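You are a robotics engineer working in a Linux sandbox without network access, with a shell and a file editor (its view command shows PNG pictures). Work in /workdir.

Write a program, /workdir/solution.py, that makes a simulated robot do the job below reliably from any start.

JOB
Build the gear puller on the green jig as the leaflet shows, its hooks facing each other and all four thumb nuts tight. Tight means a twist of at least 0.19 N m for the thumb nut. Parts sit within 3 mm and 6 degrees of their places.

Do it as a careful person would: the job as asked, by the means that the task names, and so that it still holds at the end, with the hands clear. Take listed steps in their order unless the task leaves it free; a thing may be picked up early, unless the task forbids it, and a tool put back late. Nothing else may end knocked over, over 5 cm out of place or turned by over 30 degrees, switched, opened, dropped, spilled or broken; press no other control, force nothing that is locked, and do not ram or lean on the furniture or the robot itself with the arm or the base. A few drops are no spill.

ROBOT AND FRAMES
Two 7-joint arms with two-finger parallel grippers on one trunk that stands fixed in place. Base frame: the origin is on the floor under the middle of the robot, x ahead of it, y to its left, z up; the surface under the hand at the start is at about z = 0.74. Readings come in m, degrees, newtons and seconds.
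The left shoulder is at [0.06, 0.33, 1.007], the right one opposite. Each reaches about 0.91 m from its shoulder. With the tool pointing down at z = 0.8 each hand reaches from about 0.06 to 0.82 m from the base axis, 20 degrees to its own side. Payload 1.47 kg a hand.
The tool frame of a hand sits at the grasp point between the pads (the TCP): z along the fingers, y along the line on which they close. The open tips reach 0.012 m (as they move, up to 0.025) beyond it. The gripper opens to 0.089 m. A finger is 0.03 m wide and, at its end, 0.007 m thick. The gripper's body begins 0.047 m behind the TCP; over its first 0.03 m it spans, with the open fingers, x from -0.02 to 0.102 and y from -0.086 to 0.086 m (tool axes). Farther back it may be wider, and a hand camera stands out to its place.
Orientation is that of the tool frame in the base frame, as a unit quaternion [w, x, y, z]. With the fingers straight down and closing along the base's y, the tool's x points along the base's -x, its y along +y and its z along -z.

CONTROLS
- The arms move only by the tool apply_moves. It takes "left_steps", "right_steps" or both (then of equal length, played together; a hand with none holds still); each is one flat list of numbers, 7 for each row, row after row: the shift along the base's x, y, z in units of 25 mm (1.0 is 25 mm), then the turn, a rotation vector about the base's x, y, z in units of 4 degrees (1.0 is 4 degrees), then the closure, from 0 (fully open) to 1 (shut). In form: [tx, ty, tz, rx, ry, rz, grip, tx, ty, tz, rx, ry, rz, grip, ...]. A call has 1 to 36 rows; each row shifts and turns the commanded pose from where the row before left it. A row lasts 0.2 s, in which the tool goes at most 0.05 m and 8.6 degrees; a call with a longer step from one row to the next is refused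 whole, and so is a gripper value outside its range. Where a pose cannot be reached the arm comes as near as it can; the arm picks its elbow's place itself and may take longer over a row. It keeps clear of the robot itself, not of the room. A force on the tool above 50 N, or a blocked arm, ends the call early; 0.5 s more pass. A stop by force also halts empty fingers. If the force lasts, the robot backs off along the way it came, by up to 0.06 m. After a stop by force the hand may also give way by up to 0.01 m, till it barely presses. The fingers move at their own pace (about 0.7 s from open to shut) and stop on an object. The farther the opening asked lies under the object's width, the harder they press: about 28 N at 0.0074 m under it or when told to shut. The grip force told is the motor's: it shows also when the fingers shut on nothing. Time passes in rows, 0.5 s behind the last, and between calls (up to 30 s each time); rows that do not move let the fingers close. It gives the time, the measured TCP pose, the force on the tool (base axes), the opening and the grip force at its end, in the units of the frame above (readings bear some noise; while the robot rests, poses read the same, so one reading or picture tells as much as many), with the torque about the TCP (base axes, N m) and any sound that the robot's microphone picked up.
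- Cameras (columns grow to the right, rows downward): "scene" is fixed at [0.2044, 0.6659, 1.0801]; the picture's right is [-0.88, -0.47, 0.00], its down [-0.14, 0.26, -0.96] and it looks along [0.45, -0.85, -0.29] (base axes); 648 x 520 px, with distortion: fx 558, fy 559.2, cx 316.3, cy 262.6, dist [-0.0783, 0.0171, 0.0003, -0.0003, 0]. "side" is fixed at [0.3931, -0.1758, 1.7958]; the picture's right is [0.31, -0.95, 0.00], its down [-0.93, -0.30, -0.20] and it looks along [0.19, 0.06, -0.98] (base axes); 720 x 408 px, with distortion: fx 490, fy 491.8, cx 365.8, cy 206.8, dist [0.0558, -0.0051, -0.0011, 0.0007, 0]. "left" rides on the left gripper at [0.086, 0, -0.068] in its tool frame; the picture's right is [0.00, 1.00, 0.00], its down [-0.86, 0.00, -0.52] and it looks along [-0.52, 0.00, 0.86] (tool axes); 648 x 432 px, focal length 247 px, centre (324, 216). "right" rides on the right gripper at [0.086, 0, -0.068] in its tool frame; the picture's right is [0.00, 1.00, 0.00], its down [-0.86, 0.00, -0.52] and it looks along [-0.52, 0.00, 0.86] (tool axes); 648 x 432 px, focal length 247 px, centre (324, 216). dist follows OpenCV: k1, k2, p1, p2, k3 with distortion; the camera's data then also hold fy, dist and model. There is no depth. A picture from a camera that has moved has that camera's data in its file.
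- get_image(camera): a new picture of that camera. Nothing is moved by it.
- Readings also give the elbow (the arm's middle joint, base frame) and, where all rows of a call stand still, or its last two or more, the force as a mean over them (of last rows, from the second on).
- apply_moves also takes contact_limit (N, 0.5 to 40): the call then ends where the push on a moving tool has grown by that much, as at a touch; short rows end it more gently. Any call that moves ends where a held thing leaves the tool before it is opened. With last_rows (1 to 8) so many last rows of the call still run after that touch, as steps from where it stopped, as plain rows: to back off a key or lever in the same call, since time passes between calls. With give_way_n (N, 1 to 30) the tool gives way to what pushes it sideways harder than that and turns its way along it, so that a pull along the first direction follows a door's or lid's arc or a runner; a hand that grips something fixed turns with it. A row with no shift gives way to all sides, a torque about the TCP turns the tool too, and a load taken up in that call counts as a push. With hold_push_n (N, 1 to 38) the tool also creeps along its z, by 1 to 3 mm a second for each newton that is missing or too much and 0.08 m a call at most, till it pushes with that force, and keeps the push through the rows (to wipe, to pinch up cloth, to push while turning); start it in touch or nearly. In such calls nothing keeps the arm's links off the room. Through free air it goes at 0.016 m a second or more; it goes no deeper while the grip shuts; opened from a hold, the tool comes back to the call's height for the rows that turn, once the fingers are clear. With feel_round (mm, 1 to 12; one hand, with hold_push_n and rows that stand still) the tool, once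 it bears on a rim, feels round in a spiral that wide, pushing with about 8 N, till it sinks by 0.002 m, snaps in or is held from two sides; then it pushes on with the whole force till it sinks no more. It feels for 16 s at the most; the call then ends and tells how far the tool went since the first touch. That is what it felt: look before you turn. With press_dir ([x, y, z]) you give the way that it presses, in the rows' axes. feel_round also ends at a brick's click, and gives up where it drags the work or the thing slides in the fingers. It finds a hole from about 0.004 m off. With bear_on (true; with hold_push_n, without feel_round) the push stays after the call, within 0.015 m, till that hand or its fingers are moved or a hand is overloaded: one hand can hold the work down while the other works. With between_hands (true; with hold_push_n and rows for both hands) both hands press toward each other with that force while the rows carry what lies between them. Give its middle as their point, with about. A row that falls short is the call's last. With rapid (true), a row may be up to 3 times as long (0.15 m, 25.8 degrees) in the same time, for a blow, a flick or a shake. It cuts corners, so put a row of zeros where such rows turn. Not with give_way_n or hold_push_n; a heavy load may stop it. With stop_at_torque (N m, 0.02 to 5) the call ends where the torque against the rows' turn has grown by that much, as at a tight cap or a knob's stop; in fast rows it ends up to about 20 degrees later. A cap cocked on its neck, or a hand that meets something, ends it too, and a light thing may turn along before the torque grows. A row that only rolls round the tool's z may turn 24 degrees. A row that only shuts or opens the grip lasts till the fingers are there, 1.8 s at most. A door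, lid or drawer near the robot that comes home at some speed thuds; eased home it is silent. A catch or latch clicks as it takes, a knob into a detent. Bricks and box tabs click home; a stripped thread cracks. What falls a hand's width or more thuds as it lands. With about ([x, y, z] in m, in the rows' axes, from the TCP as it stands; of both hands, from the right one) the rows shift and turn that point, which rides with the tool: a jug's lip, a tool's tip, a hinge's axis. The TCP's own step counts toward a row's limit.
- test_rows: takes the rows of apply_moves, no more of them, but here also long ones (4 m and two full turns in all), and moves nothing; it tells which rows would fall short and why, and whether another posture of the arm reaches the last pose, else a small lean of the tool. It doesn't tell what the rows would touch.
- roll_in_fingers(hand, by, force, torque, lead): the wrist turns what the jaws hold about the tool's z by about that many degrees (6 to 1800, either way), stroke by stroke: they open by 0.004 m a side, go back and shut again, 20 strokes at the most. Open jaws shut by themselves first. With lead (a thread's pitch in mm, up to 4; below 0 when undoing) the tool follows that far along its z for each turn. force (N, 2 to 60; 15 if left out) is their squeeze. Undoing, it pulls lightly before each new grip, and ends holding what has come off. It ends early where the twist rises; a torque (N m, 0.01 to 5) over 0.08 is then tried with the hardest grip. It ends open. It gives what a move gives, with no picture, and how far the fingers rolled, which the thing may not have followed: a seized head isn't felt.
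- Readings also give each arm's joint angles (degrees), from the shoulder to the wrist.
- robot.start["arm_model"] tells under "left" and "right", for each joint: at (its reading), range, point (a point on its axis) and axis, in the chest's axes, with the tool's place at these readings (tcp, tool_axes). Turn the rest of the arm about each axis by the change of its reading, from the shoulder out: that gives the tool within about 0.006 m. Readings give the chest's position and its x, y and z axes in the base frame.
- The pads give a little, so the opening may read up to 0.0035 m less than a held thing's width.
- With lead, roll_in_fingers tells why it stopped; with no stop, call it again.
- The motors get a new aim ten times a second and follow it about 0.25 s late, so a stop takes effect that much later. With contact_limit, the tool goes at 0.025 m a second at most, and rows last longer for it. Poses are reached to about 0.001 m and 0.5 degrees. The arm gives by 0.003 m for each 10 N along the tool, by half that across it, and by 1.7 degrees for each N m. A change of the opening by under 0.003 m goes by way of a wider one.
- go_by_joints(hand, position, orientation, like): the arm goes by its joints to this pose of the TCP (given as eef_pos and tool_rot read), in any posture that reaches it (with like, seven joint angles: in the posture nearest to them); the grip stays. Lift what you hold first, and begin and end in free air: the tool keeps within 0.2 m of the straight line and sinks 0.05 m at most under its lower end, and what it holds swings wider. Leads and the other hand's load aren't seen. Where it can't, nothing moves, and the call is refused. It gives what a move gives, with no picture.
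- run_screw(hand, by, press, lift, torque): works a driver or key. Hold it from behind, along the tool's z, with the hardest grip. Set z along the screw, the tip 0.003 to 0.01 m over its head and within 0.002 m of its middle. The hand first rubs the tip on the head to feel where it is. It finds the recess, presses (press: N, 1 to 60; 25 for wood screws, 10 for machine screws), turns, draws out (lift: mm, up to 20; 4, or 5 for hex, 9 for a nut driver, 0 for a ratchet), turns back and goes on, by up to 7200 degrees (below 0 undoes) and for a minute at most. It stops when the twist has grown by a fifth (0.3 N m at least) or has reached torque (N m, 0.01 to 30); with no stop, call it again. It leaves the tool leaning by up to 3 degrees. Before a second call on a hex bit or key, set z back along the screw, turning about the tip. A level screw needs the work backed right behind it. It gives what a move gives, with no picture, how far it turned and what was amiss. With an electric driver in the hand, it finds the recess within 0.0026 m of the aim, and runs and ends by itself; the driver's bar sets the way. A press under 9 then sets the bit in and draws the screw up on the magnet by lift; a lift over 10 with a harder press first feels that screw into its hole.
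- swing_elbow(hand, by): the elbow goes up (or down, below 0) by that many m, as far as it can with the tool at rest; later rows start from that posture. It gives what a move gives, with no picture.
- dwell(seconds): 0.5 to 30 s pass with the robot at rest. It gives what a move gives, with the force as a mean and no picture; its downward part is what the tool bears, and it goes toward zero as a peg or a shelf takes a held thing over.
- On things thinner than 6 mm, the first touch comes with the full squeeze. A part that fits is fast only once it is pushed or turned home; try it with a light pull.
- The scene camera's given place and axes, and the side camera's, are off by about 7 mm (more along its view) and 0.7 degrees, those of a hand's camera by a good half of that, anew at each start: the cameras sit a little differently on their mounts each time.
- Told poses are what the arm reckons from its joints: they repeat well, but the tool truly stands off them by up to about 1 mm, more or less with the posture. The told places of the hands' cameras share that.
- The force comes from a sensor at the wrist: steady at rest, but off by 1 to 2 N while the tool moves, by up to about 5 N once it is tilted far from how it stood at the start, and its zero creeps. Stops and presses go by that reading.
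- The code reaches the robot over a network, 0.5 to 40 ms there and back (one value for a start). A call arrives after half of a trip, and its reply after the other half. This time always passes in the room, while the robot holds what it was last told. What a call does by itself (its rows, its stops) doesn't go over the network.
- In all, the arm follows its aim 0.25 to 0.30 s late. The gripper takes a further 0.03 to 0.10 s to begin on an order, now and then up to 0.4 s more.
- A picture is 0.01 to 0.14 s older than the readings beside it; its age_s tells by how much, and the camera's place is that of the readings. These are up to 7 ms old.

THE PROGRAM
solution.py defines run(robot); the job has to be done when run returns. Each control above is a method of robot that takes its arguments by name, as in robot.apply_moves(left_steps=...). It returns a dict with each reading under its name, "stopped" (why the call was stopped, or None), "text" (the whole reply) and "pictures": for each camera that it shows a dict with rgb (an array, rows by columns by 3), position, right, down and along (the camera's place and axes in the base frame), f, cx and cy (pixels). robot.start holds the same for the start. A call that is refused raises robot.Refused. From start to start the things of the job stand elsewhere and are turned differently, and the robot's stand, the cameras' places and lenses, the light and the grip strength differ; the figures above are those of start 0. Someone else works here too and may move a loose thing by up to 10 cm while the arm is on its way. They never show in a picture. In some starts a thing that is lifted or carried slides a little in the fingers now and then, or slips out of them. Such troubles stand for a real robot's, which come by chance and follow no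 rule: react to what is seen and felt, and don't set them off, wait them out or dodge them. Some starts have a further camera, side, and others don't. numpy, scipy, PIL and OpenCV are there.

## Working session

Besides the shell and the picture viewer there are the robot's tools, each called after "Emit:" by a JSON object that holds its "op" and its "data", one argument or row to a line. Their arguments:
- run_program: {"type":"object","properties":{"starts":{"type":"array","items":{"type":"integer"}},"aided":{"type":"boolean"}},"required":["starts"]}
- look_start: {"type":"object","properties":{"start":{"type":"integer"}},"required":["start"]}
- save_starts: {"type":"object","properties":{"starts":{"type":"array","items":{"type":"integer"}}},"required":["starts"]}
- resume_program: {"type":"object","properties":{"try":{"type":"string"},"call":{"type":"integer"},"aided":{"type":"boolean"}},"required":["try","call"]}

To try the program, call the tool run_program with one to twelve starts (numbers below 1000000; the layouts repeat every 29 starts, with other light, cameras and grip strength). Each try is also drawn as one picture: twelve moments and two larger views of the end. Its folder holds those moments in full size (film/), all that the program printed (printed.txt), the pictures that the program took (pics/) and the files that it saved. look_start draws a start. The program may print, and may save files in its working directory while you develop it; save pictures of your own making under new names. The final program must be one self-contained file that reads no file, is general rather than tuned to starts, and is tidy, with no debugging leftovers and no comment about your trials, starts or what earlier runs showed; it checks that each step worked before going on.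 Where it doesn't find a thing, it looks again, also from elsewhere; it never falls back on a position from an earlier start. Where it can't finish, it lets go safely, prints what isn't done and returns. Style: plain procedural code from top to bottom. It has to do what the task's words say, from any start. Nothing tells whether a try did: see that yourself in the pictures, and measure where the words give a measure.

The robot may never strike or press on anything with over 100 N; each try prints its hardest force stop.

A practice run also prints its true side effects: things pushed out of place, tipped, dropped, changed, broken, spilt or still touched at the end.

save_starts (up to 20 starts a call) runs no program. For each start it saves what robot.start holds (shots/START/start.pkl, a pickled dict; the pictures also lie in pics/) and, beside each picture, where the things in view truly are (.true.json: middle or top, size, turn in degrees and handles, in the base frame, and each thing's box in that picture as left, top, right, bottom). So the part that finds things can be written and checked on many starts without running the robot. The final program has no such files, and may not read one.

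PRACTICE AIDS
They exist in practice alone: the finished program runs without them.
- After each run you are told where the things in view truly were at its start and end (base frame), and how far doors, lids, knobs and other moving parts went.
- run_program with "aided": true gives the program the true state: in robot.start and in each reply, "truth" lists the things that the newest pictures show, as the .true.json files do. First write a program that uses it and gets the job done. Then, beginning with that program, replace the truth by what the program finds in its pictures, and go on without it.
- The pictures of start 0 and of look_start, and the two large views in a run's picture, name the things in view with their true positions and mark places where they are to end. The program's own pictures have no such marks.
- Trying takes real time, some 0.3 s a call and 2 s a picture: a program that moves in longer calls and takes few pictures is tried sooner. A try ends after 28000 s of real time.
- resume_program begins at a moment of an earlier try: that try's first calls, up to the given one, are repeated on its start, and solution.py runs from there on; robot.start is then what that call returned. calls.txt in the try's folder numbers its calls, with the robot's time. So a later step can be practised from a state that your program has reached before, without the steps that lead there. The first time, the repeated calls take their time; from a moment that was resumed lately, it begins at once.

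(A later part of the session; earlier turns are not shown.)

Emit:
{"op": "run_program", "data": {
  "starts": [0,1,3,9,13,14,16,25],
  "aided": true
}}

```text
start 0: the program ran to its end; ended at 76 s after 54 calls; force stops 0; side effects: none; picture: runs/005_start0/film.png
truly, at the start (base frame, m): puller bolt middle [0.686, -0.264, 0.76], turned -2.0 degrees; puller bolt middle [0.654, -0.259, 0.76], turned 82.0 degrees; puller bolt middle [0.439, 0.205, 0.76], turned 164.0 degrees; puller bolt middle [0.512, -0.073, 0.76], turned 61.0 degrees; link strap middle [0.496, 0.106, 0.757], turned -74.0 degrees; link strap middle [0.546, 0.119, 0.757], turned -78.0 degrees; link strap middle [0.597, 0.132, 0.757], turned -73.0 degrees; link strap middle [0.647, 0.145, 0.757], turned -76.0 degrees; red puller yoke middle [0.841, 0.155, 0.748], turned 165.0 degrees; puller leg middle [0.743, -0.204, 0.748], turned 108.0 degrees; puller leg middle [0.739, -0.459, 0.748], turned -75.0 degrees; thumb nut middle [0.497, -0.002, 0.748], turned -75.0 degrees; thumb nut middle [0.462, -0.174, 0.748], turned 27.0 degrees; thumb nut middle [0.72, -0.092, 0.748], turned -136.0 degrees; thumb nut middle [0.521, -0.337, 0.748], turned 65.0 degrees; strap rest middle [0.572, 0.125, 0.747], turned 14.0 degrees
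truly, at the end (base frame, m): puller bolt middle [0.686, -0.264, 0.76], turned -2.0 degrees; puller bolt middle [0.654, -0.259, 0.76], turned 82.0 degrees; puller bolt middle [0.439, 0.205, 0.76], turned 164.0 degrees; puller bolt middle [0.512, -0.073, 0.76], turned 61.0 degrees; link strap middle [0.496, 0.106, 0.757], turned -74.0 degrees; link strap middle [0.546, 0.119, 0.757], turned -78.0 degrees; link strap middle [0.597, 0.132, 0.757], turned -73.0 degrees; link strap middle [0.647, 0.145, 0.757], turned -76.0 degrees; red puller yoke middle [0.841, 0.155, 0.748], turned 165.0 degrees; puller leg middle [0.743, -0.204, 0.748], turned 108.0 degrees; puller leg middle [0.739, -0.459, 0.748], turned -75.0 degrees; thumb nut middle [0.497, -0.002, 0.748], turned -75.0 degrees; thumb nut middle [0.462, -0.174, 0.748], turned 27.0 degrees; thumb nut middle [0.72, -0.092, 0.748], turned -136.0 degrees; thumb nut middle [0.521, -0.337, 0.748], turned 65.0 degrees; longest screwdriver shank middle [0.68, 0.515, 0.814], turned -70.0 degrees
-0.7, 57.9, 135.4] F [0.2, 0.0, 0.4] 0.0889
right go [ 0.574 -0.165  0.85 ] err [ 0.4 -0.5  0.6] [-0.29 -0.18 -0.02] None 38.2 [18.6, 20.9, -0.8, 109.8, 0.0, 49.2, 135.0] F [0.6, 0.2, -0.1] 0.0889
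right go [ 0.574 -0.165  0.85 ] err [ 0.1 -0.1 -1.1] [-0.22  0.05  0.02] None 41.2 [6.9, 21.6, 12.0, 109.6, -5.9, 49.5, 49.1] F [0.4, 0.0, -0.2] 0.0889
right go [ 0.574 -0.165  0.85 ] err [ 0.3 -0.3  0. ] [-0.1  -0.06  0.13] None 44.3 [-5.4, 23.1, 25.5, 109.5, -12.8, 50.2, -36.4] F [-0.4, 0.1, -0.2] 0.0889
right go [ 0.574 -0.165  0.85 ] err [-0.1 -0.2 -0.1] [-0.45  0.11  0.02] None 47.3 [-19.7, 27.5, 42.2, 108.6, -23.5, 53.0, -119.0] F [0.3, -0.1, 0.1] 0.0889
right go [ 0.574 -0.165  0.83 ] err [ 0.1 -0.   0.6] [ 0.04 -0.08  0.03] None 49.2 [-25.9, 31.4, 41.3, 109.4, -0.3, 48.2, -96.2] F [-0.3, 0.1, 0.4] 0.0889
right go [ 0.574 -0.165  0.93 ] err [-0.2 -0.   0. ] [-0.17 -0.38 -0.3 ] None 52.2 [-3.1, 16.1, 23.4, 104.3, -7.6, 60.8, 5.6] F [-0.2, -0.3, 0.2] 0.0889
like [-32.3 -24.2   0.  126.7   0.   77.4  -2.3]
right gj [ 0.36 -0.52  1.05] err [1.3 0.  0.1] [-0.05  0.25 -0.13] None 54.5 [-32.7, -23.8, 0.4, 126.4, 0.1, 77.6, -2.2] F [0.3, 0.2, -0.1] 0.0889
like [  43.9   57.1   -0.    40.     0.    82.9 -135. ]
left gj [ 0.5642 -0.1556  0.91  ] err [-0.  -0.6 -0.3] [ 0.23  0.12 -0.05] None 58.0 [44.4, 57.8, -1.3, 38.8, 1.0, 83.6, -135.3] F [-0.1, -0.3, 0.3] 0.0889
left go [ 0.5642 -0.1556  0.85  ] err [ 0.2  0.5 -0.2] [-0.11 -0.    0.07] None 59.1 [44.2, 56.5, -0.6, 51.0, 0.6, 72.4, -135.3] F [-0.6, 0.1, -0.1] 0.0889
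left go [ 0.5642 -0.1556  0.85  ] err [1.  0.6 0. ] [0.32 0.17 0.06] None 62.1 [49.7, 58.0, -12.8, 49.0, 11.2, 74.2, -49.2] F [-0.4, -0.1, -0.2] 0.0889
left go [ 0.5642 -0.1556  0.85  ] err [-0.2  0.4  0.7] [ 0.23 -0.23 -0.05] None 65.0 [56.4, 59.3, -27.5, 50.0, 24.0, 75.2, 36.0] F [-0.2, -0.2, 0.3] 0.0889
left go [ 0.5642 -0.1556  0.85  ] err [-1.   0.1 -1. ] [0.   0.   0.14] None 68.0 [61.2, 62.4, -40.1, 49.4, 35.8, 77.7, 122.3] F [-0.2, -0.1, -0.2] 0.0889
left go [ 0.5642 -0.1556  0.83  ] err [-0.   0.7  0. ] [ 0.22 -0.04 -0.38] None 70.0 [67.8, 66.2, -41.6, 49.2, 18.1, 73.7, 87.8] F [0.1, -0.1, 0.0] 0.0889
left go [ 0.5642 -0.1556  0.93  ] err [-0.  -0.3 -0.4] [0.19 0.17 0.38] None 73.2 [48.9, 62.2, -18.9, 28.7, 16.6, 90.6, -3.6] F [-0.4, 0.0, 0.2] 0.0889
like [-32.3 -24.2  -0.  126.7   0.   77.4  -2.3]
left gj [0.36 0.52 1.05] err [-0.1 -0.1  0. ] [-0.11 -0.03 -0.2 ] None 75.9 [-32.7, -24.2, 0.3, 126.7, 0.2, 77.5, -2.8] F [-0.1, -0.1, 0.0] 0.0889

start 1: the program ran to its end; ended at 76 s after 54 calls; force stops 0; side effects: none; picture: runs/005_start1/film.png
truly, at the start (base frame, m): puller bolt middle [0.866, 0.289, 0.76], turned -180.0 degrees; puller bolt middle [0.655, 0.083, 0.76], turned -73.0 degrees; puller bolt middle [0.363, 0.181, 0.76], turned 160.0 degrees; puller bolt middle [0.63, 0.156, 0.76], turned -29.0 degrees; link strap middle [0.626, 0.264, 0.757], turned -100.0 degrees; link strap middle [0.677, 0.253, 0.757], turned -104.0 degrees; link strap middle [0.727, 0.243, 0.757], turned -99.0 degrees; link strap middle [0.778, 0.232, 0.757], turned -102.0 degrees; red puller yoke middle [0.344, 0.034, 0.748], turned 6.0 degrees; puller leg middle [0.625, -0.18, 0.748], turned 91.0 degrees; puller leg middle [0.745,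 -0.003, 0.748], turned 173.0 degrees; thumb nut middle [0.71, -0.36, 0.748], turned -100.0 degrees; thumb nut middle [0.671, -0.116, 0.748], turned -8.0 degrees; thumb nut middle [0.713, -0.23, 0.748], turned 100.0 degrees; thumb nut middle [0.785, -0.152, 0.747], turned 11.0 degrees; brass ferrule middle [0.568, 0.395, 0.747], turned -90.0 degrees
truly, at the end (base frame, m): puller bolt middle [0.866, 0.289, 0.76], turned -180.0 degrees; puller bolt middle [0.655, 0.083, 0.76], turned -73.0 degrees; puller bolt middle [0.363, 0.181, 0.76], turned 160.0 degrees; puller bolt middle [0.63, 0.156, 0.76], turned -29.0 degrees; link strap middle [0.626, 0.264, 0.757], turned -100.0 degrees; link strap middle [0.677, 0.253, 0.757], turned -104.0 degrees; link strap middle [0.727, 0.243, 0.757], turned -99.0 degrees; link strap middle [0.778, 0.232, 0.757], turned -102.0 degrees; red puller yoke middle [0.344, 0.034, 0.748], turned 6.0 degrees; puller leg middle [0.625, -0.18, 0.748], turned 91.0 degrees; puller leg middle [0.745, -0.003, 0.748], turned 173.0 degrees; thumb nut middle [0.71, -0.36, 0.748], turned -100.0 degrees; thumb nut middle [0.671, -0.116, 0.748], turned -8.0 degrees; thumb nut middle [0.713, -0.23, 0.748], turned 100.0 degrees; thumb nut middle [0.785, -0.152, 0.747], turned 11.0 degrees; plumb bob middle [0.492, -0.607, 0.749], turned -86.0 degrees
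 None 36.5 [30.9, 27.6, 0.7, 89.3, -0.4, 63.0, 135.2] F [0.4, 0.0, 0.4] 0.0889
right go [ 0.571 -0.018  0.85 ] err [-0.  -0.4  0.1] [ 0.07 -0.09  0.11] None 37.8 [31.0, 31.3, 0.5, 93.8, -0.3, 54.8, 135.1] F [0.4, 0.2, 0.4] 0.0889
right go [ 0.571 -0.018  0.85 ] err [ 0.4 -0.2 -0.5] [-0.15 -0.33 -0.19] None 40.8 [18.8, 32.4, 15.5, 93.5, -10.3, 55.4, 51.6] F [0.2, -0.1, 0.1] 0.0889
right go [ 0.571 -0.018  0.85 ] err [-0.1 -0.6 -0.7] [-0.27 -0.21  0.11] None 43.8 [6.8, 35.4, 30.8, 93.1, -21.0, 57.3, -32.2] F [0.0, 0.1, 0.5] 0.0889
right go [ 0.571 -0.018  0.85 ] err [0.1 0.8 1. ] [-0.21  0.14  0.04] None 46.8 [-4.9, 41.7, 47.4, 91.5, -33.7, 62.2, -114.8] F [0.2, 0.3, 0.0] 0.0889
right go [ 0.571 -0.018  0.83 ] err [ 0.5 -0.  -0.6] [-0.25  0.1  -0.22] None 48.8 [-10.8, 45.3, 46.2, 92.6, -13.5, 55.3, -87.2] F [0.3, 0.3, 0.4] 0.0889
right go [ 0.571 -0.018  0.93 ] err [-0.1 -0.3  0. ] [-0.22 -0.06  0.03] None 51.8 [12.5, 28.6, 24.2, 87.1, -12.5, 67.1, 7.6] F [0.4, 0.3, 0.2] 0.0889
like [-32.3 -24.2   0.  126.7   0.   77.4  -2.3]
right gj [ 0.36 -0.52  1.05] err [-0.3 -0.3  0.2] [ 0.14  0.08 -0.02] None 53.8 [-32.5, -24.1, 0.1, 126.6, 0.1, 77.5, -2.5] F [0.4, 0.3, 0.2] 0.0889
like [  34.3   31.7    0.    82.9    0.    65.4 -135. ]
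left gj [ 0.571 -0.018  0.91 ] err [ 0.1  0.6 -0.2] [ 0.21  0.25 -0.19] None 57.9 [33.2, 31.8, 1.3, 82.6, -0.7, 65.8, -134.7] F [0.1, 0.1, -0.1] 0.0889
left go [ 0.571 -0.018  0.85 ] err [-0.  -0.3  0.7] [-0.09 -0.24  0.39] None 58.9 [33.0, 35.1, 1.7, 87.6, -1.3, 57.2, -133.8] F [0.2, -0.1, -0.1] 0.0889
left go [ 0.571 -0.018  0.85 ] err [-0.2 -0.3 -1.1] [-0.15 -0.18 -0.19] None 61.8 [45.5, 36.0, -14.5, 87.6, 10.2, 57.5, -51.1] F [0.3, 0.0, -0.1] 0.0889
left go [ 0.571 -0.018  0.85 ] err [-0.   0.3 -0.1] [0.08 0.35 0.04] None 64.9 [57.1, 39.4, -30.4, 86.4, 21.8, 60.4, 32.3] F [0.2, 0.1, -0.1] 0.0889
left go [ 0.571 -0.018  0.85 ] err [ 0.1 -0.2  0.7] [0.4  0.12 0.13] None 67.9 [68.3, 45.8, -47.4, 85.1, 35.2, 65.0, 115.4] F [0.1, 0.1, -0.3] 0.0889
left go [ 0.571 -0.018  0.83 ] err [ 0.1  0.1 -0.1] [-0.29  0.07 -0.24] None 70.0 [74.9, 49.3, -47.1, 86.8, 16.6, 57.8, 85.6] F [1.1, -0.2, 0.3] 0.0889
left go [ 0.571 -0.018  0.93 ] err [-0.2  0.1 -0.8] [-0.32 -0.26  0.18] None 73.0 [51.3, 32.4, -23.2, 81.4, 13.2, 68.5, -7.5] F [0.2, 0.2, -0.2] 0.0889
like [-32.3 -24.2  -0.  126.7   0.   77.4  -2.3]
left gj [0.36 0.52 1.05] err [-0.1  0.4  0.1] [ 0.03 -0.11  0.02] None 75.5 [-32.5, -24.3, 0.1, 126.9, 0.1, 77.3, -2.4] F [0.2, 0.2, 0.0] 0.0889

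start 3: the program ran to its end; ended at 73 s after 54 calls; force stops 0; side effects: none; picture: runs/005_start3/film.png
truly, at the start (base frame, m): puller bolt middle [0.588, -0.173, 0.76], turned 165.0 degrees; puller bolt middle [0.698, -0.175, 0.76], turned 171.0 degrees; puller bolt middle [0.711, 0.256, 0.76], turned -51.0 degrees; puller bolt middle [0.887, 0.228, 0.76], turned 94.0 degrees; link strap middle [0.484, 0.243, 0.757], turned -102.0 degrees; link strap middle [0.535, 0.23, 0.757], turned -106.0 degrees; link strap middle [0.585, 0.218, 0.757], turned -101.0 degrees; link strap middle [0.636, 0.206, 0.757], turned -104.0 degrees; red puller yoke middle [0.764, 0.01, 0.748], turned -13.0 degrees; puller leg middle [0.707, -0.232, 0.748], turned 75.0 degrees; puller leg middle [0.665, -0.331, 0.748], turned -103.0 degrees; thumb nut middle [0.629, 0.047, 0.748], turned -72.0 degrees; thumb nut middle [0.754, -0.313, 0.748], turned 79.0 degrees; thumb nut middle [0.58, 0.058, 0.748], turned 96.0 degrees; thumb nut middle [0.74, -0.133, 0.748], turned -174.0 degrees; plumb bob middle [0.542, -0.657, 0.749], turned -86.0 degrees
truly, at the end (base frame, m): puller bolt middle [0.588, -0.173, 0.76], turned 165.0 degrees; puller bolt middle [0.698, -0.175, 0.76], turned 171.0 degrees; puller bolt middle [0.711, 0.256, 0.76], turned -51.0 degrees; puller bolt middle [0.887, 0.228, 0.76], turned 94.0 degrees; link strap middle [0.484, 0.243, 0.757], turned -102.0 degrees; link strap middle [0.535, 0.23, 0.757], turned -106.0 degrees; link strap middle [0.585, 0.218, 0.757], turned -101.0 degrees; link strap middle [0.636, 0.206, 0.757], turned -104.0 degrees; red puller yoke middle [0.764, 0.01, 0.748], turned -13.0 degrees; puller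 leg middle [0.707, -0.232, 0.748], turned 75.0 degrees; puller leg middle [0.665, -0.331, 0.748], turned -103.0 degrees; thumb nut middle [0.629, 0.047, 0.748], turned -72.0 degrees; thumb nut middle [0.754, -0.313, 0.748], turned 79.0 degrees; thumb nut middle [0.58, 0.058, 0.748], turned 96.0 degrees; thumb nut middle [0.74, -0.133, 0.748], turned -174.0 degrees; plumb bob middle [0.542, -0.657, 0.749], turned -86.0 degrees
6 [25.5, 31.6, -0.4, 83.0, 0.2, 65.2, 134.7] F [-0.5, 0.2, -0.3] 0.0888
right go [ 0.619 -0.066  0.85 ] err [ 0.4 -0.3 -0.5] [-0.04  0.25 -0.39] None 36.8 [25.7, 35.4, -0.7, 87.1, 0.5, 57.6, 135.0] F [-0.3, -0.1, 0.0] 0.0888
right go [ 0.619 -0.066  0.85 ] err [ 0.3 -0.2 -0.2] [-0.13 -0.09  0.38] None 39.7 [13.9, 36.2, 14.7, 87.1, -10.3, 58.0, 50.8] F [-0.2, 0.3, -0.2] 0.0888
right go [ 0.619 -0.066  0.85 ] err [-0.  -0.   0.2] [-0.07  0.09 -0.07] None 42.7 [1.3, 39.7, 31.9, 86.4, -22.9, 60.6, -31.6] F [0.0, 0.1, -0.2] 0.0888
right go [ 0.619 -0.066  0.85 ] err [-0.3  0.2 -0.1] [-0.04 -0.23  0.02] None 45.8 [-9.2, 45.8, 47.9, 85.8, -36.2, 64.6, -114.5] F [-0.3, 0.2, -0.1] 0.0888
right go [ 0.619 -0.066  0.83 ] err [0.2 0.3 0.9] [ 0.14  0.24 -0.11] None 47.7 [-15.2, 49.5, 47.0, 86.1, -16.1, 58.5, -86.0] F [-0.5, 0.1, 0.0] 0.0888
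right go [ 0.619 -0.066  0.93 ] err [ 0.9 -0.2  0.4] [0.09 0.14 0.13] None 50.9 [7.7, 33.1, 24.1, 80.2, -13.6, 69.6, 7.7] F [-0.1, -0.1, -0.7] 0.0888
like [-32.3 -24.2   0.  126.7   0.   77.4  -2.3]
right gj [ 0.36 -0.52  1.05] err [-0.9 -0.5  0.1] [ 0.03  0.11 -0.38] None 52.8 [-32.7, -24.2, 0.3, 126.7, 0.1, 77.5, -2.2] F [-0.5, -0.3, -0.5] 0.0888
like [  35.3   49.9   -0.    52.7    0.    77.4 -135. ]
left gj [ 0.619 -0.066  0.91 ] err [ 0.1 -0.4  0.4] [-0.22 -0.13  0.07] None 56.2 [34.6, 49.7, 1.3, 53.1, -1.0, 77.0, -134.6] F [0.0, -0.1, -0.2] 0.0888
left go [ 0.619 -0.066  0.85 ] err [ 0.7 -0.2 -0.1] [0.22 0.13 0.07] None 57.4 [34.3, 52.0, 1.8, 58.9, -1.6, 69.4, -134.2] F [0.1, -0.2, 0.9] 0.0888
left go [ 0.619 -0.066  0.85 ] err [-0.7  0.1 -0.7] [-0.01  0.16 -0.03] None 60.3 [43.0, 52.2, -14.0, 59.7, 11.9, 69.5, -50.2] F [0.1, 0.0, -0.1] 0.0888
left go [ 0.619 -0.066  0.85 ] err [-0.  -0.4  0.4] [ 0.14 -0.33  0.07] None 63.2 [51.1, 54.8, -29.5, 59.2, 24.8, 71.4, 34.5] F [0.1, 0.1, 0.0] 0.0888
left go [ 0.619 -0.066  0.85 ] err [-0.2 -0.3  0.4] [-0.15 -0.18 -0.28] None 66.2 [56.1, 57.7, -40.5, 58.9, 34.9, 73.8, 120.2] F [-0.1, 0.1, 0.1] 0.0888
left go [ 0.619 -0.066  0.83 ] err [ 0.5 -0.2  0.6] [ 0.03  0.31 -0.1 ] None 68.2 [63.0, 62.7, -43.4, 57.5, 18.9, 70.6, 86.9] F [0.1, -0.2, 0.1] 0.0888
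left go [ 0.619 -0.066  0.93 ] err [1.3 0.7 0.7] [-0.11  0.03 -0.07] None 71.1 [44.7, 51.8, -21.1, 48.2, 16.7, 82.3, -6.4] F [-0.4, -0.4, -0.2] 0.0888
like [-32.3 -24.2  -0.  126.7   0.   77.4  -2.3]
left gj [0.36 0.52 1.05] err [0.  0.2 0.2] [-0.11 -0.03  0.02] None 73.3 [-32.9, -24.2, 0.4, 126.8, 0.2, 77.4, -2.6] F [0.1, 0.1, 0.3] 0.0888

start 9: the program ran to its end; ended at 73 s after 54 calls; force stops 0; side effects: none; picture: runs/005_start9/film.png
truly, at the start (base frame, m): puller bolt middle [0.749, 0.081, 0.76], turned 147.0 degrees; puller bolt middle [0.703, -0.143, 0.76], turned 120.0 degrees; puller bolt middle [0.479, -0.062, 0.76], turned 28.0 degrees; puller bolt middle [0.372, 0.053, 0.76], turned -20.0 degrees; link strap middle [0.606, 0.22, 0.757], turned -89.0 degrees; link strap middle [0.658, 0.22, 0.757], turned -93.0 degrees; link strap middle [0.71, 0.219, 0.757], turned -88.0 degrees; link strap middle [0.762, 0.218, 0.757], turned -91.0 degrees; red puller yoke middle [0.644, 0.066, 0.748], turned -102.0 degrees; puller leg middle [0.597, -0.172, 0.748], turned 83.0 degrees; puller leg middle [0.733, -0.237, 0.748], turned 1.0 degrees; thumb nut middle [0.64, -0.239, 0.748], turned 72.0 degrees; thumb nut middle [0.457, -0.351, 0.748], turned 13.0 degrees; thumb nut middle [0.471, -0.114, 0.748], turned -11.0 degrees; thumb nut middle [0.756, -0.04, 0.748], turned -128.0 degrees; brass ferrule middle [0.568, 0.345, 0.747], turned -90.0 degrees
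truly, at the end (base frame, m): puller bolt middle [0.749, 0.081, 0.76], turned 147.0 degrees; puller bolt middle [0.703, -0.143, 0.76], turned 120.0 degrees; puller bolt middle [0.479, -0.062, 0.76], turned 28.0 degrees; puller bolt middle [0.372, 0.053, 0.76], turned -20.0 degrees; link strap middle [0.606, 0.22, 0.757], turned -89.0 degrees; link strap middle [0.658, 0.22, 0.757], turned -93.0 degrees; link strap middle [0.71, 0.219, 0.757], turned -88.0 degrees; link strap middle [0.762, 0.218, 0.757], turned -91.0 degrees; red puller yoke middle [0.644, 0.066, 0.748], turned -102.0 degrees; puller leg middle [0.597, -0.172, 0.748], turned 83.0 degrees; puller leg middle [0.733, -0.237, 0.748], turned 1.0 degrees; thumb nut middle [0.64, -0.239, 0.748], turned 72.0 degrees; thumb nut middle [0.457, -0.351, 0.748], turned 13.0 degrees; thumb nut middle [0.471, -0.114, 0.748], turned -11.0 degrees; thumb nut middle [0.756, -0.04, 0.748], turned -128.0 degrees; plumb bob middle [0.492, -0.657, 0.749], turned -86.0 degrees
.1 [27.3, 23.3, 0.5, 95.9, -0.5, 60.7, 135.3] F [0.0, -0.1, 0.1] 0.0888
right go [ 0.571 -0.063  0.85 ] err [-0.4 -0.2  0.3] [0.28 0.2  0.01] None 36.1 [27.1, 27.3, 0.4, 100.0, 0.2, 52.8, 134.7] F [0.1, 0.1, 0.5] 0.0888
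right go [ 0.571 -0.063  0.85 ] err [-0.2 -0.3  0.1] [-0.15 -0.21  0.16] None 39.0 [15.0, 28.1, 14.7, 100.0, -8.9, 53.0, 50.7] F [0.2, -0.1, 0.1] 0.0888
right go [ 0.571 -0.063  0.85 ] err [ 0.1  0.2 -0.2] [-0.07  0.09 -0.15] None 42.0 [2.5, 30.9, 29.6, 99.2, -18.1, 54.8, -33.1] F [-0.2, 0.0, 0.2] 0.0888
right go [ 0.571 -0.063  0.85 ] err [-0.5  0.2 -0.1] [-0.26 -0.19  0.28] None 44.9 [-10.7, 36.7, 46.7, 98.7, -31.1, 58.3, -115.5] F [0.0, -0.2, -0.1] 0.0888
right go [ 0.571 -0.063  0.83 ] err [-0.  -0.2  0.7] [ 0.3   0.33 -0.29] None 47.0 [-16.7, 40.7, 45.7, 99.2, -9.5, 52.4, -89.6] F [-0.1, 0.2, 0.1] 0.0888
right go [ 0.571 -0.063  0.93 ] err [ 1.1 -0.6  0.3] [-0.03  0.11 -0.18] None 49.9 [7.2, 24.1, 24.5, 93.5, -10.8, 64.8, 7.0] F [-0.3, 0.2, -0.2] 0.0888
like [-32.3 -24.2   0.  126.7   0.   77.4  -2.3]
right gj [ 0.36 -0.52  1.05] err [1.  0.2 0.5] [-0.22  0.06 -0.13] None 52.4 [-32.4, -24.1, 0.2, 126.6, -0.1, 77.4, -2.1] F [0.1, -0.1, 0.1] 0.0888
like [  37.6   37.8   -0.    73.1    0.    69.1 -135. ]
left gj [ 0.571 -0.063  0.91 ] err [-0.3  0.1  0.2] [-0.01  0.23  0.02] None 55.9 [38.2, 37.9, -0.9, 72.8, 0.7, 69.5, -135.3] F [0.0, 0.3, -0.4] 0.0888
left go [ 0.571 -0.063  0.85 ] err [ 0.5  0.2 -0.2] [ 0.13 -0.22  0.13] None 57.2 [37.8, 40.8, -0.4, 78.1, 0.0, 61.0, -134.8] F [0.3, 0.1, -0.3] 0.0888
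left go [ 0.571 -0.063  0.85 ] err [ 0.2  0.1 -0.3] [ 0.18 -0.31 -0.06] None 60.1 [49.3, 41.9, -16.6, 78.0, 12.1, 61.7, -51.5] F [0.1, 0.1, 0.0] 0.0888
left go [ 0.571 -0.063  0.85 ] err [0.7 0.3 0.3] [-0.35  0.09 -0.1 ] None 63.1 [60.1, 45.7, -33.4, 77.1, 26.1, 64.6, 31.0] F [0.2, 0.5, -0.3] 0.0888
left go [ 0.571 -0.063  0.85 ] err [-0.7  0.2 -0.3] [0.16 0.01 0.11] None 66.0 [68.4, 51.2, -47.6, 76.2, 38.0, 68.9, 115.7] F [0.3, -0.3, -0.2] 0.0888
left go [ 0.571 -0.063  0.83 ] err [ 0.5  0.4 -0.3] [ 0.21  0.21 -0.09] None 68.0 [74.9, 55.4, -48.1, 76.5, 20.1, 63.0, 84.5] F [0.1, 0.3, -0.2] 0.0888
left go [ 0.571 -0.063  0.93 ] err [-0.7 -0.   1.1] [-0.29  0.22 -0.25] None 71.0 [53.9, 39.4, -25.4, 70.5, 16.9, 73.6, -8.9] F [-0.1, -0.1, -0.6] 0.0888
like [-32.3 -24.2  -0.  126.7   0.   77.4  -2.3]
left gj [0.36 0.52 1.05] err [-0.9  0.4 -0.1] [ 0.06 -0.22  0.02] None 73.4 [-32.7, -24.4, 0.2, 127.0, 0.2, 77.2, -2.6] F [-0.3, 1.5, -0.1] 0.0888

start 13: the program ran to its end; ended at 74 s after 54 calls; force stops 0; side effects: none; picture: runs/005_start13/film.png
truly, at the start (base frame, m): puller bolt middle [0.48, 0.237, 0.76], turned 112.0 degrees; puller bolt middle [0.489, 0.191, 0.76], turned -42.0 degrees; puller bolt middle [0.391, -0.186, 0.76], turned -44.0 degrees; puller bolt middle [0.76, -0.142, 0.76], turned -77.0 degrees; link strap middle [0.606, 0.118, 0.757], turned -87.0 degrees; link strap middle [0.658, 0.119, 0.757], turned -91.0 degrees; link strap middle [0.71, 0.119, 0.757], turned -86.0 degrees; link strap middle [0.762, 0.12, 0.757], turned -89.0 degrees; red puller yoke middle [0.621, -0.02, 0.748], turned -106.0 degrees; puller leg middle [0.73, -0.335, 0.748], turned 106.0 degrees; puller leg middle [0.715, -0.233, 0.748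], turned -25.0 degrees; thumb nut middle [0.576, -0.384, 0.748], turned 111.0 degrees; thumb nut middle [0.634, -0.34, 0.748], turned 39.0 degrees; thumb nut middle [0.439, -0.256, 0.748], turned 161.0 degrees; thumb nut middle [0.688, -0.454, 0.748], turned 53.0 degrees; strap rest middle [0.684, 0.119, 0.747], turned 1.0 degrees
truly, at the end (base frame, m): puller bolt middle [0.48, 0.237, 0.76], turned 112.0 degrees; puller bolt middle [0.489, 0.191, 0.76], turned -42.0 degrees; puller bolt middle [0.391, -0.186, 0.76], turned -44.0 degrees; puller bolt middle [0.76, -0.142, 0.76], turned -77.0 degrees; link strap middle [0.606, 0.118, 0.757], turned -87.0 degrees; link strap middle [0.658, 0.119, 0.757], turned -91.0 degrees; link strap middle [0.71, 0.119, 0.757], turned -86.0 degrees; link strap middle [0.762, 0.12, 0.757], turned -89.0 degrees; red puller yoke middle [0.621, -0.02, 0.748], turned -106.0 degrees; puller leg middle [0.73, -0.335, 0.748], turned 106.0 degrees; puller leg middle [0.715, -0.233, 0.748], turned -25.0 degrees; thumb nut middle [0.576, -0.384, 0.748], turned 111.0 degrees; thumb nut middle [0.634, -0.34, 0.748], turned 39.0 degrees; thumb nut middle [0.439, -0.256, 0.748], turned 161.0 degrees; thumb nut middle [0.688, -0.454, 0.748], turned 53.0 degrees; longest screwdriver shank middle [0.68, 0.515, 0.814], turned -70.0 degrees
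 135.4] F [-0.2, 0.3, -0.2] 0.0888
right go [ 0.568 -0.162  0.85 ] err [-0.4 -0.7 -0.3] [-0.06  0.1   0.04] None 37.1 [16.8, 20.2, 1.6, 111.0, -0.7, 49.0, 135.4] F [-0.2, -0.1, 0.2] 0.0888
right go [ 0.568 -0.162  0.85 ] err [-0.3  0.6 -0.4] [ 0.09 -0.14 -0.01] None 40.0 [5.4, 20.7, 14.0, 111.1, -6.4, 48.8, 49.5] F [0.1, -0.1, -0.3] 0.0888
right go [ 0.568 -0.162  0.85 ] err [-0.3 -0.  -0.3] [ 0.06 -0.1  -0.11] None 43.0 [-6.5, 22.3, 27.1, 111.0, -13.2, 49.5, -35.8] F [0.1, 0.2, 0.0] 0.0888
right go [ 0.568 -0.162  0.85 ] err [-0.9  0.6 -0.4] [-0.19 -0.31  0.21] None 46.0 [-19.3, 25.9, 41.7, 110.7, -22.2, 51.2, -119.9] F [-0.2, 0.0, -0.1] 0.0888
right go [ 0.568 -0.162  0.83 ] err [-0.  -0.1  0.1] [ 0.1   0.16 -0.34] None 47.9 [-25.1, 30.3, 40.5, 110.6, 1.2, 47.8, -96.9] F [-1.9, -0.7, -1.2] 0.0888
right go [ 0.568 -0.162  0.93 ] err [ 0.9 -0.1 -0.2] [-0.11 -0.02  0.12] None 51.2 [-2.7, 15.5, 23.3, 105.1, -7.1, 60.8, 4.8] F [0.2, -0.1, 0.2] 0.0888
like [-32.3 -24.2   0.  126.7   0.   77.4  -2.3]
right gj [ 0.36 -0.52  1.05] err [-0.8 -1.   0.4] [ 0.08 -0.14 -0.02] None 52.8 [-32.3, -24.2, -0.2, 126.8, 0.1, 77.3, -2.6] F [0.1, 0.1, -0.6] 0.0888
like [  44.1   57.1    0.    40.     0.    82.9 -135. ]
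left gj [ 0.5628 -0.157   0.91  ] err [ 0.9 -0.5  0.2] [0.34 0.   0.  ] None 56.3 [44.4, 58.2, -0.7, 37.9, 0.4, 84.1, -135.1] F [0.3, -0.1, -0.3] 0.0888
left go [ 0.5628 -0.157   0.85  ] err [-0.4  0.8  0.3] [-0.23  0.23  0.11] None 57.6 [43.9, 56.4, 0.0, 51.1, 0.3, 72.5, -135.1] F [0.1, -0.2, -0.1] 0.0888
left go [ 0.5628 -0.157   0.85  ] err [-0.6 -1.1  0.1] [ 0.24 -0.08 -0.11] None 60.7 [51.1, 57.9, -15.1, 49.6, 13.0, 73.9, -49.8] F [-0.2, -0.2, -0.3] 0.0888
left go [ 0.5628 -0.157   0.85  ] err [ 0.9 -0.2  0.2] [ 0.12 -0.11  0.23] None 63.7 [55.7, 59.6, -26.2, 49.0, 23.0, 75.3, 36.7] F [0.1, -0.4, 0.0] 0.0888
left go [ 0.5628 -0.157   0.85  ] err [-0.1  0.3  0.5] [ 0.08 -0.24 -0.11] None 66.7 [60.8, 62.1, -38.9, 49.2, 34.4, 77.5, 122.5] F [0.1, -0.5, -0.3] 0.0888
left go [ 0.5628 -0.157   0.83  ] err [-0.6  0.4 -0.4] [0.36 0.39 0.07] None 68.8 [68.1, 67.2, -43.3, 47.9, 20.0, 75.0, 87.6] F [0.2, -0.5, 0.2] 0.0888
left go [ 0.5628 -0.157   0.93  ] err [ 0.8 -0.1  0.1] [ 0.09  0.21 -0.22] None 71.8 [48.6, 62.7, -18.3, 27.6, 16.2, 91.1, -4.1] F [0.2, -0.3, -0.8] 0.0888
like [-32.3 -24.2  -0.  126.7   0.   77.4  -2.3]
left gj [0.36 0.52 1.05] err [-0.5  0.1  0.2] [-0.05 -0.25 -0.09] None 74.4 [-33.0, -24.4, 0.5, 126.9, 0.4, 77.3, -2.8] F [0.0, -0.1, -0.2] 0.0888

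start 14: the program ran to its end; ended at 73 s after 54 calls; force stops 0; side effects: none; picture: runs/005_start14/film.png
truly, at the start (base frame, m): puller bolt middle [0.728, 0.283, 0.76], turned -145.0 degrees; puller bolt middle [0.864, 0.371, 0.76], turned 123.0 degrees; puller bolt middle [0.657, 0.128, 0.76], turned -121.0 degrees; puller bolt middle [0.781, 0.057, 0.76], turned 37.0 degrees; link strap middle [0.624, 0.202, 0.757], turned -95.0 degrees; link strap middle [0.676, 0.196, 0.757], turned -99.0 degrees; link strap middle [0.727, 0.189, 0.757], turned -94.0 degrees; link strap middle [0.779, 0.182, 0.757], turned -97.0 degrees; red puller yoke middle [0.464, 0.212, 0.748], turned 149.0 degrees; puller leg middle [0.736, -0.177, 0.748], turned 113.0 degrees; puller leg middle [0.738, -0.084, 0.748], turned 124.0 degrees; thumb nut middle [0.494, 0.017, 0.748], turned -15.0 degrees; thumb nut middle [0.737, -0.246, 0.748], turned -86.0 degrees; thumb nut middle [0.425, -0.055, 0.748], turned 27.0 degrees; thumb nut middle [0.547, -0.125, 0.748], turned 133.0 degrees; strap rest middle [0.702, 0.192, 0.747], turned -7.0 degrees
truly, at the end (base frame, m): puller bolt middle [0.728, 0.283, 0.76], turned -145.0 degrees; puller bolt middle [0.864, 0.371, 0.76], turned 123.0 degrees; puller bolt middle [0.657, 0.128, 0.76], turned -121.0 degrees; puller bolt middle [0.781, 0.057, 0.76], turned 37.0 degrees; link strap middle [0.624, 0.202, 0.757], turned -95.0 degrees; link strap middle [0.676, 0.196, 0.757], turned -99.0 degrees; link strap middle [0.727, 0.189, 0.757], turned -94.0 degrees; link strap middle [0.779, 0.182, 0.757], turned -97.0 degrees; red puller yoke middle [0.464, 0.212, 0.748], turned 149.0 degrees; puller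 leg middle [0.736, -0.177, 0.748], turned 113.0 degrees; puller leg middle [0.738, -0.084, 0.748], turned 124.0 degrees; thumb nut middle [0.494, 0.017, 0.748], turned -15.0 degrees; thumb nut middle [0.737, -0.246, 0.748], turned -86.0 degrees; thumb nut middle [0.425, -0.055, 0.748], turned 27.0 degrees; thumb nut middle [0.547, -0.125, 0.748], turned 133.0 degrees; plumb bob middle [0.542, -0.557, 0.749], turned -86.0 degrees
err [ 0.6 -0.1 -0.2] [ 0.    0.   -0.04] None 34.6 [33.1, 44.7, 0.5, 61.5, -0.3, 73.7, 135.1] F [0.0, 0.0, 0.1] 0.0888
right go [0.619 0.039 0.85 ] err [-0.8 -0.   0.1] [-0.07  0.09 -0.04] None 35.6 [33.3, 46.9, 0.3, 67.6, -0.2, 65.6, 135.1] F [0.1, 0.0, 0.1] 0.0888
right go [0.619 0.039 0.85 ] err [ 0.9 -0.5  0.9] [ 0.13  0.1  -0.02] None 38.6 [23.9, 48.1, 15.3, 67.0, -12.2, 66.4, 50.8] F [0.0, 0.1, 0.2] 0.0888
right go [0.619 0.039 0.85 ] err [-0.8  0.1 -0.6] [-0.02 -0.16  0.13] None 41.5 [14.5, 51.1, 31.8, 67.1, -26.2, 68.5, -32.5] F [0.0, 0.1, 0.3] 0.0888
right go [0.619 0.039 0.85 ] err [ 1.1 -0.2 -1.1] [-0.13 -0.1  -0.02] None 44.4 [8.5, 55.6, 44.2, 65.5, -37.3, 72.3, -118.0] F [0.1, 0.2, 0.5] 0.0888
right go [0.619 0.039 0.83 ] err [-0.3 -0.3  1.4] [ 0.16 -0.05 -0.23] None 46.4 [0.5, 59.6, 46.9, 67.0, -20.7, 66.5, -85.1] F [0.3, 0.9, 0.2] 0.0888
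right go [0.619 0.039 0.93 ] err [-0.9 -0.4 -1.7] [ 0.44  0.13 -0.07] None 49.3 [20.5, 45.9, 23.3, 59.5, -16.6, 77.4, 7.5] F [-0.1, 0.2, 0.2] 0.0888
like [-32.3 -24.2   0.  126.7   0.   77.4  -2.3]
right gj [ 0.36 -0.52  1.05] err [ 0.7  0.2 -0.4] [0.  0.  0.2] None 52.1 [-32.9, -24.1, 0.5, 126.8, 0.2, 77.3, -2.7] F [-0.1, 0.1, 0.5] 0.0888
like [  27.5   34.3    0.    78.7    0.    67.  -135. ]
left gj [0.619 0.039 0.91 ] err [-0.2 -0.6 -0.5] [-0.15  0.21  0.11] None 55.4 [26.4, 34.5, 1.5, 78.6, -0.7, 67.0, -134.4] F [-0.4, -0.1, 0.1] 0.0888
left go [0.619 0.039 0.85 ] err [0.2 0.6 0.6] [ 0.17 -0.32 -0.01] None 56.4 [26.2, 37.5, 1.8, 83.6, -1.7, 58.8, -134.0] F [0.3, 0.1, 0.2] 0.0888
left go [0.619 0.039 0.85 ] err [-0.   0.1 -1.3] [-0.02  0.16 -0.  ] None 59.3 [37.9, 38.7, -14.1, 83.1, 10.2, 59.6, -50.9] F [0.2, 0.4, -0.2] 0.0888
left go [0.619 0.039 0.85 ] err [0.1 0.8 0. ] [ 0.15 -0.21 -0.01] None 62.4 [50.9, 42.1, -32.3, 82.8, 23.6, 61.8, 31.7] F [0.0, -0.2, 0.2] 0.0888
left go [0.619 0.039 0.85 ] err [-0.2 -0.9 -0.3] [ 0.09 -0.07 -0.  ] None 65.3 [60.0, 47.9, -46.9, 81.5, 36.1, 66.2, 115.5] F [0.0, 0.1, -0.2] 0.0888
left go [0.619 0.039 0.83 ] err [ 0.2 -0.3  0.7] [ 0.03  0.26 -0.37] None 67.4 [66.3, 51.7, -46.9, 82.1, 17.6, 60.2, 85.2] F [0.1, -0.6, -0.5] 0.0888
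left go [0.619 0.039 0.93 ] err [-0.3 -0.3  0.9] [ 0.08 -0.14  0.32] None 70.3 [44.8, 35.7, -24.8, 76.3, 15.0, 71.1, -8.0] F [-0.1, 0.4, 0.2] 0.0888
like [-32.3 -24.2  -0.  126.7   0.   77.4  -2.3]
left gj [0.36 0.52 1.05] err [-1.1  0.3  0.4] [-0.11 -0.03  0.13] None 72.7 [-32.7, -24.2, 0.2, 126.7, 0.2, 77.6, -2.5] F [-0.1, -0.1, -0.1] 0.0888

start 16: the program ran to its end; ended at 73 s after 54 calls; force stops 0; side effects: none; picture: runs/005_start16/film.png
truly, at the start (base frame, m): puller bolt middle [0.502, -0.028, 0.76], turned 55.0 degrees; puller bolt middle [0.61, -0.011, 0.76], turned 125.0 degrees; puller bolt middle [0.438, 0.095, 0.76], turned -178.0 degrees; puller bolt middle [0.511, 0.423, 0.76], turned -143.0 degrees; link strap middle [0.573, 0.42, 0.757], turned -99.0 degrees; link strap middle [0.624, 0.41, 0.757], turned -103.0 degrees; link strap middle [0.675, 0.4, 0.757], turned -98.0 degrees; link strap middle [0.726, 0.39, 0.757], turned -101.0 degrees; red puller yoke middle [0.646, 0.254, 0.748], turned -113.0 degrees; puller leg middle [0.718, 0.059, 0.748], turned 80.0 degrees; puller leg middle [0.422, -0.002, 0.748], turned -71.0 degrees; thumb nut middle [0.742, -0.092, 0.748], turned 57.0 degrees; thumb nut middle [0.718, -0.184, 0.748], turned -70.0 degrees; thumb nut middle [0.571, -0.261, 0.748], turned 27.0 degrees; thumb nut middle [0.607, -0.195, 0.748], turned 36.0 degrees; strap rest middle [0.65, 0.405, 0.747], turned -11.0 degrees
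truly, at the end (base frame, m): puller bolt middle [0.502, -0.028, 0.76], turned 55.0 degrees; puller bolt middle [0.61, -0.011, 0.76], turned 125.0 degrees; puller bolt middle [0.438, 0.095, 0.76], turned -178.0 degrees; puller bolt middle [0.511, 0.423, 0.76], turned -143.0 degrees; link strap middle [0.573, 0.42, 0.757], turned -99.0 degrees; link strap middle [0.624, 0.41, 0.757], turned -103.0 degrees; link strap middle [0.675, 0.4, 0.757], turned -98.0 degrees; link strap middle [0.726, 0.39, 0.757], turned -101.0 degrees; red puller yoke middle [0.646, 0.254, 0.748], turned -113.0 degrees; puller leg middle [0.718, 0.059, 0.748], turned 80.0 degrees; puller leg middle [0.422, -0.002, 0.748], turned -71.0 degrees; thumb nut middle [0.742, -0.092, 0.748], turned 57.0 degrees; thumb nut middle [0.718, -0.184, 0.748], turned -70.0 degrees; thumb nut middle [0.571, -0.261, 0.748], turned 27.0 degrees; thumb nut middle [0.607, -0.195, 0.748], turned 36.0 degrees; plumb bob middle [0.492, -0.507, 0.749], turned -86.0 degrees
.] [ 0.07 -0.25  0.19] None 34.5 [37.8, 41.7, 1.2, 66.6, -0.9, 71.5, 135.3] F [0.1, 0.0, -0.2] 0.0888
right go [0.577 0.081 0.85 ] err [0.2 0.1 0.1] [-0.07  0.25 -0.29] None 35.7 [37.9, 44.9, 0.8, 71.1, -0.6, 64.3, 135.6] F [-0.1, -0.1, 0.1] 0.0888
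right go [0.577 0.081 0.85 ] err [0.6 0.4 0. ] [-0.12 -0.11  0.09] None 38.6 [28.1, 45.9, 16.1, 71.1, -12.9, 64.7, 51.4] F [-0.2, 0.0, 0.3] 0.0888
right go [0.577 0.081 0.85 ] err [ 0.1 -0.6  0.2] [-0.09 -0.08  0.03] None 41.6 [19.1, 48.7, 30.8, 70.8, -24.8, 67.0, -32.7] F [-0.2, -0.3, 0.1] 0.0888
right go [0.577 0.081 0.85 ] err [-0.1  1.2  0.1] [-0.22  0.13  0.09] None 44.6 [11.5, 54.2, 45.9, 69.1, -38.0, 71.6, -117.0] F [-0.3, 0.4, -0.1] 0.0888
right go [0.577 0.081 0.83 ] err [-0.5  0.6  0.1] [ 0.03 -0.04 -0.16] None 46.5 [4.6, 57.5, 46.0, 70.7, -19.3, 64.8, -85.4] F [-0.7, 0.4, 0.5] 0.0888
right go [0.577 0.081 0.93 ] err [-0.1 -0.  -1.2] [-0.08  0.22  0.05] None 49.6 [24.5, 43.9, 24.0, 62.9, -16.7, 76.5, 7.9] F [-0.3, -0.1, -0.5] 0.0888
like [-32.3 -24.2   0.  126.7   0.   77.4  -2.3]
right gj [ 0.36 -0.52  1.05] err [0.8 0.5 0.4] [-0.11  0.03  0.09] None 52.5 [-32.6, -24.1, 0.3, 126.6, 0.1, 77.4, -2.4] F [-0.4, -0.1, 0.2] 0.0888
like [  25.7   22.6   -0.    96.7    0.    60.7 -135. ]
left gj [0.577 0.081 0.91 ] err [ 0.5 -0.6  0.3] [-0.02  0.11 -0.06] None 55.8 [26.2, 22.8, -0.6, 96.5, 0.4, 60.8, -135.3] F [0.2, 0.5, -0.2] 0.0888
left go [0.577 0.081 0.85 ] err [-0.5  0.9 -0.3] [-0.04  0.23  0.06] None 56.9 [25.6, 26.8, 0.0, 100.9, 0.2, 52.4, -135.2] F [-0.4, 0.3, -0.3] 0.0888
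left go [0.577 0.081 0.85 ] err [-0.6 -1.  -0.4] [ 0.41 -0.01  0.35] None 59.9 [39.5, 27.9, -15.7, 100.5, 8.6, 53.0, -50.1] F [-0.4, 0.3, 0.0] 0.0888
left go [0.577 0.081 0.85 ] err [ 0.3  0.1 -0.4] [-0.09 -0.13 -0.4 ] None 62.9 [52.3, 30.6, -31.2, 100.4, 19.0, 54.2, 32.3] F [-0.3, -0.1, -0.3] 0.0888
left go [0.577 0.081 0.85 ] err [ 0.7  0.4 -0.2] [ 0.05 -0.32  0.09] None 65.8 [64.8, 36.4, -47.3, 99.6, 31.0, 57.6, 115.4] F [-0.1, 0.1, -0.1] 0.0888
left go [0.577 0.081 0.83 ] err [-0.5 -0.2 -0.3] [0.09 0.2  0.04] None 67.9 [71.2, 40.8, -46.9, 100.0, 10.9, 52.4, 89.0] F [-0.4, 0.4, -0.9] 0.0888
left go [0.577 0.081 0.93 ] err [-0.1 -0.2  0.4] [-0.05 -0.22 -0.3 ] None 70.9 [46.7, 23.2, -25.0, 94.9, 10.6, 64.0, -7.1] F [-0.1, 0.2, -0.3] 0.0888
like [-32.3 -24.2  -0.  126.7   0.   77.4  -2.3]
left gj [0.36 0.52 1.05] err [-0.4  0.2  0.2] [ 0.11  0.03 -0.09] None 73.2 [-33.0, -24.3, 0.5, 126.8, 0.1, 77.4, -2.7] F [0.0, 0.1, -0.6] 0.0888

start 25: the program ran to its end; ended at 76 s after 54 calls; force stops 0; side effects: none; picture: runs/005_start25/film.png
truly, at the start (base frame, m): puller bolt middle [0.729, 0.27, 0.76], turned -57.0 degrees; puller bolt middle [0.516, 0.033, 0.76], turned 106.0 degrees; puller bolt middle [0.77, -0.021, 0.76], turned -147.0 degrees; puller bolt middle [0.679, 0.28, 0.76], turned -142.0 degrees; link strap middle [0.638, 0.197, 0.757], turned -84.0 degrees; link strap middle [0.69, 0.2, 0.757], turned -88.0 degrees; link strap middle [0.742, 0.204, 0.757], turned -83.0 degrees; link strap middle [0.794, 0.208, 0.757], turned -86.0 degrees; red puller yoke middle [0.794, 0.075, 0.748], turned -80.0 degrees; puller leg middle [0.754, -0.252, 0.748], turned 113.0 degrees; puller leg middle [0.63, -0.426, 0.748], turned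 -37.0 degrees; thumb nut middle [0.783, -0.067, 0.748], turned 121.0 degrees; thumb nut middle [0.609, -0.202, 0.748], turned 35.0 degrees; thumb nut middle [0.526, -0.218, 0.748], turned -146.0 degrees; thumb nut middle [0.558, -0.299, 0.748], turned -119.0 degrees
truly, at the end (base frame, m): puller bolt middle [0.729, 0.27, 0.76], turned -57.0 degrees; puller bolt middle [0.516, 0.033, 0.76], turned 106.0 degrees; puller bolt middle [0.77, -0.021, 0.76], turned -147.0 degrees; puller bolt middle [0.679, 0.28, 0.76], turned -142.0 degrees; link strap middle [0.638, 0.197, 0.757], turned -84.0 degrees; link strap middle [0.69, 0.2, 0.757], turned -88.0 degrees; link strap middle [0.742, 0.204, 0.757], turned -83.0 degrees; link strap middle [0.794, 0.208, 0.757], turned -86.0 degrees; red puller yoke middle [0.794, 0.075, 0.748], turned -80.0 degrees; puller leg middle [0.754, -0.252, 0.748], turned 113.0 degrees; puller leg middle [0.63, -0.426, 0.748], turned -37.0 degrees; thumb nut middle [0.783, -0.067, 0.748], turned 121.0 degrees; thumb nut middle [0.609, -0.202, 0.748], turned 35.0 degrees; thumb nut middle [0.526, -0.218, 0.748], turned -146.0 degrees; thumb nut middle [0.558, -0.299, 0.748], turned -119.0 degrees; plumb bob middle [0.592, -0.657, 0.749], turned -86.0 degrees
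1.0, 61.6, 0.8, 74.0, 134.7] F [0.1, 0.3, 0.2] 0.0888
right go [ 0.676 -0.069  0.85 ] err [0.3 0.2 0.8] [ 0.1  -0.35  0.02] None 36.2 [23.7, 46.6, -1.2, 68.2, 1.0, 65.0, 134.5] F [0.5, 0.2, 0.6] 0.0888
right go [ 0.676 -0.069  0.85 ] err [-0.4  0.6 -0.5] [ 0.09 -0.13  0.36] None 39.2 [14.4, 47.5, 13.9, 68.0, -11.2, 65.6, 50.2] F [0.0, 0.1, 0.2] 0.0888
right go [ 0.676 -0.069  0.85 ] err [-0.3 -0.  -1.1] [ 0.03 -0.25  0.02] None 42.2 [4.7, 50.3, 30.2, 67.9, -24.8, 67.6, -33.0] F [0.2, 0.1, 0.0] 0.0888
right go [ 0.676 -0.069  0.85 ] err [-0.  -0.3  0.7] [-0.18 -0.32 -0.22] None 45.2 [-2.6, 55.1, 44.9, 66.7, -37.8, 71.9, -117.3] F [-0.1, 0.0, -0.1] 0.0888
right go [ 0.676 -0.069  0.83 ] err [-0.3 -0.   0. ] [0.34 0.22 0.19] None 47.2 [-9.1, 59.3, 45.2, 66.5, -18.9, 66.7, -86.3] F [0.1, 0.1, 0.1] 0.0888
right go [ 0.676 -0.069  0.93 ] err [-0.4 -0.2 -1.1] [-0.14  0.09 -0.23] None 50.2 [11.4, 45.8, 21.1, 58.9, -15.4, 77.8, 7.2] F [0.2, -0.1, 0.0] 0.0888
like [-32.3 -24.2   0.  126.7   0.   77.4  -2.3]
right gj [ 0.36 -0.52  1.05] err [1.1 0.1 0.4] [ 0.22 -0.06 -0.02] None 53.2 [-32.6, -23.9, 0.2, 126.4, 0.3, 77.6, -2.4] F [0.2, -0.2, 0.0] 0.0888
like [  32.9   57.1   -0.    40.     0.    82.9 -135. ]
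left gj [ 0.6475 -0.0506  0.91  ] err [ 0.2  0.8 -0.2] [0.33 0.15 0.11] None 57.4 [32.8, 57.7, 0.4, 38.8, -0.5, 83.7, -134.8] F [-0.1, -0.3, -0.1] 0.0888
left go [ 0.6475 -0.0506  0.85  ] err [-0.4  0.1  0.5] [-0.09 -0.24  0.11] None 58.5 [32.6, 56.3, 0.9, 51.2, -0.9, 72.3, -134.5] F [0.1, -0.4, -0.5] 0.0888
left go [ 0.6475 -0.0506  0.85  ] err [-0.8 -0.3  0.5] [ 0.03 -0.32 -0.05] None 61.5 [38.6, 56.6, -11.6, 51.3, 10.0, 72.6, -48.9] F [0.3, -0.8, -0.1] 0.0888
left go [ 0.6475 -0.0506  0.85  ] err [1.1 0.1 0.7] [ 0.01 -0.11  0.11] None 64.5 [44.4, 59.4, -25.8, 49.2, 22.7, 75.2, 36.7] F [0.1, -0.2, -0.1] 0.0888
left go [ 0.6475 -0.0506  0.85  ] err [-0.2 -0.  -0.4] [ 0.02 -0.16 -0.3 ] None 67.5 [49.6, 62.0, -38.6, 49.4, 34.3, 77.3, 122.3] F [0.1, 0.1, -0.1] 0.0888
left go [ 0.6475 -0.0506  0.83  ] err [-0.3 -0.6  0.1] [ 0.04 -0.04 -0.03] None 69.6 [56.3, 65.9, -40.3, 48.9, 16.8, 73.7, 88.8] F [0.1, -0.1, -0.4] 0.0888
left go [ 0.6475 -0.0506  0.93  ] err [ 0.1  0.5 -0.5] [ 0.11 -0.03 -0.06] None 72.6 [38.5, 60.0, -18.6, 32.8, 16.0, 88.5, -4.5] F [-0.2, -0.5, 0.2] 0.0888
like [-32.3 -24.2  -0.  126.7   0.   77.4  -2.3]
left gj [0.36 0.52 1.05] err [ 0.6 -0.6  0.6] [ 0.11  0.03 -0.09] None 76.0 [-32.5, -24.1, 0.3, 126.6, 0.0, 77.5, -2.4] F [0.0, -0.3, -0.1] 0.0888
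```

```bash
ls /workdir/runs; grep -h jig /workdir/runs/*/printed.txt
```

```text
003_start0
004_start0
005_start0
005_start1
005_start13
005_start14
005_start16
005_start25
005_start3
005_start9
jig [ 0.574 -0.165  0.85 ]
jig [ 0.571 -0.018  0.85 ]
jig [ 0.568 -0.162  0.85 ]
jig [0.619 0.039 0.85 ]
jig [0.577 0.081 0.85 ]
jig [ 0.676 -0.069  0.85 ]
jig [ 0.619 -0.066  0.85 ]
jig [ 0.571 -0.063  0.85 ]
```

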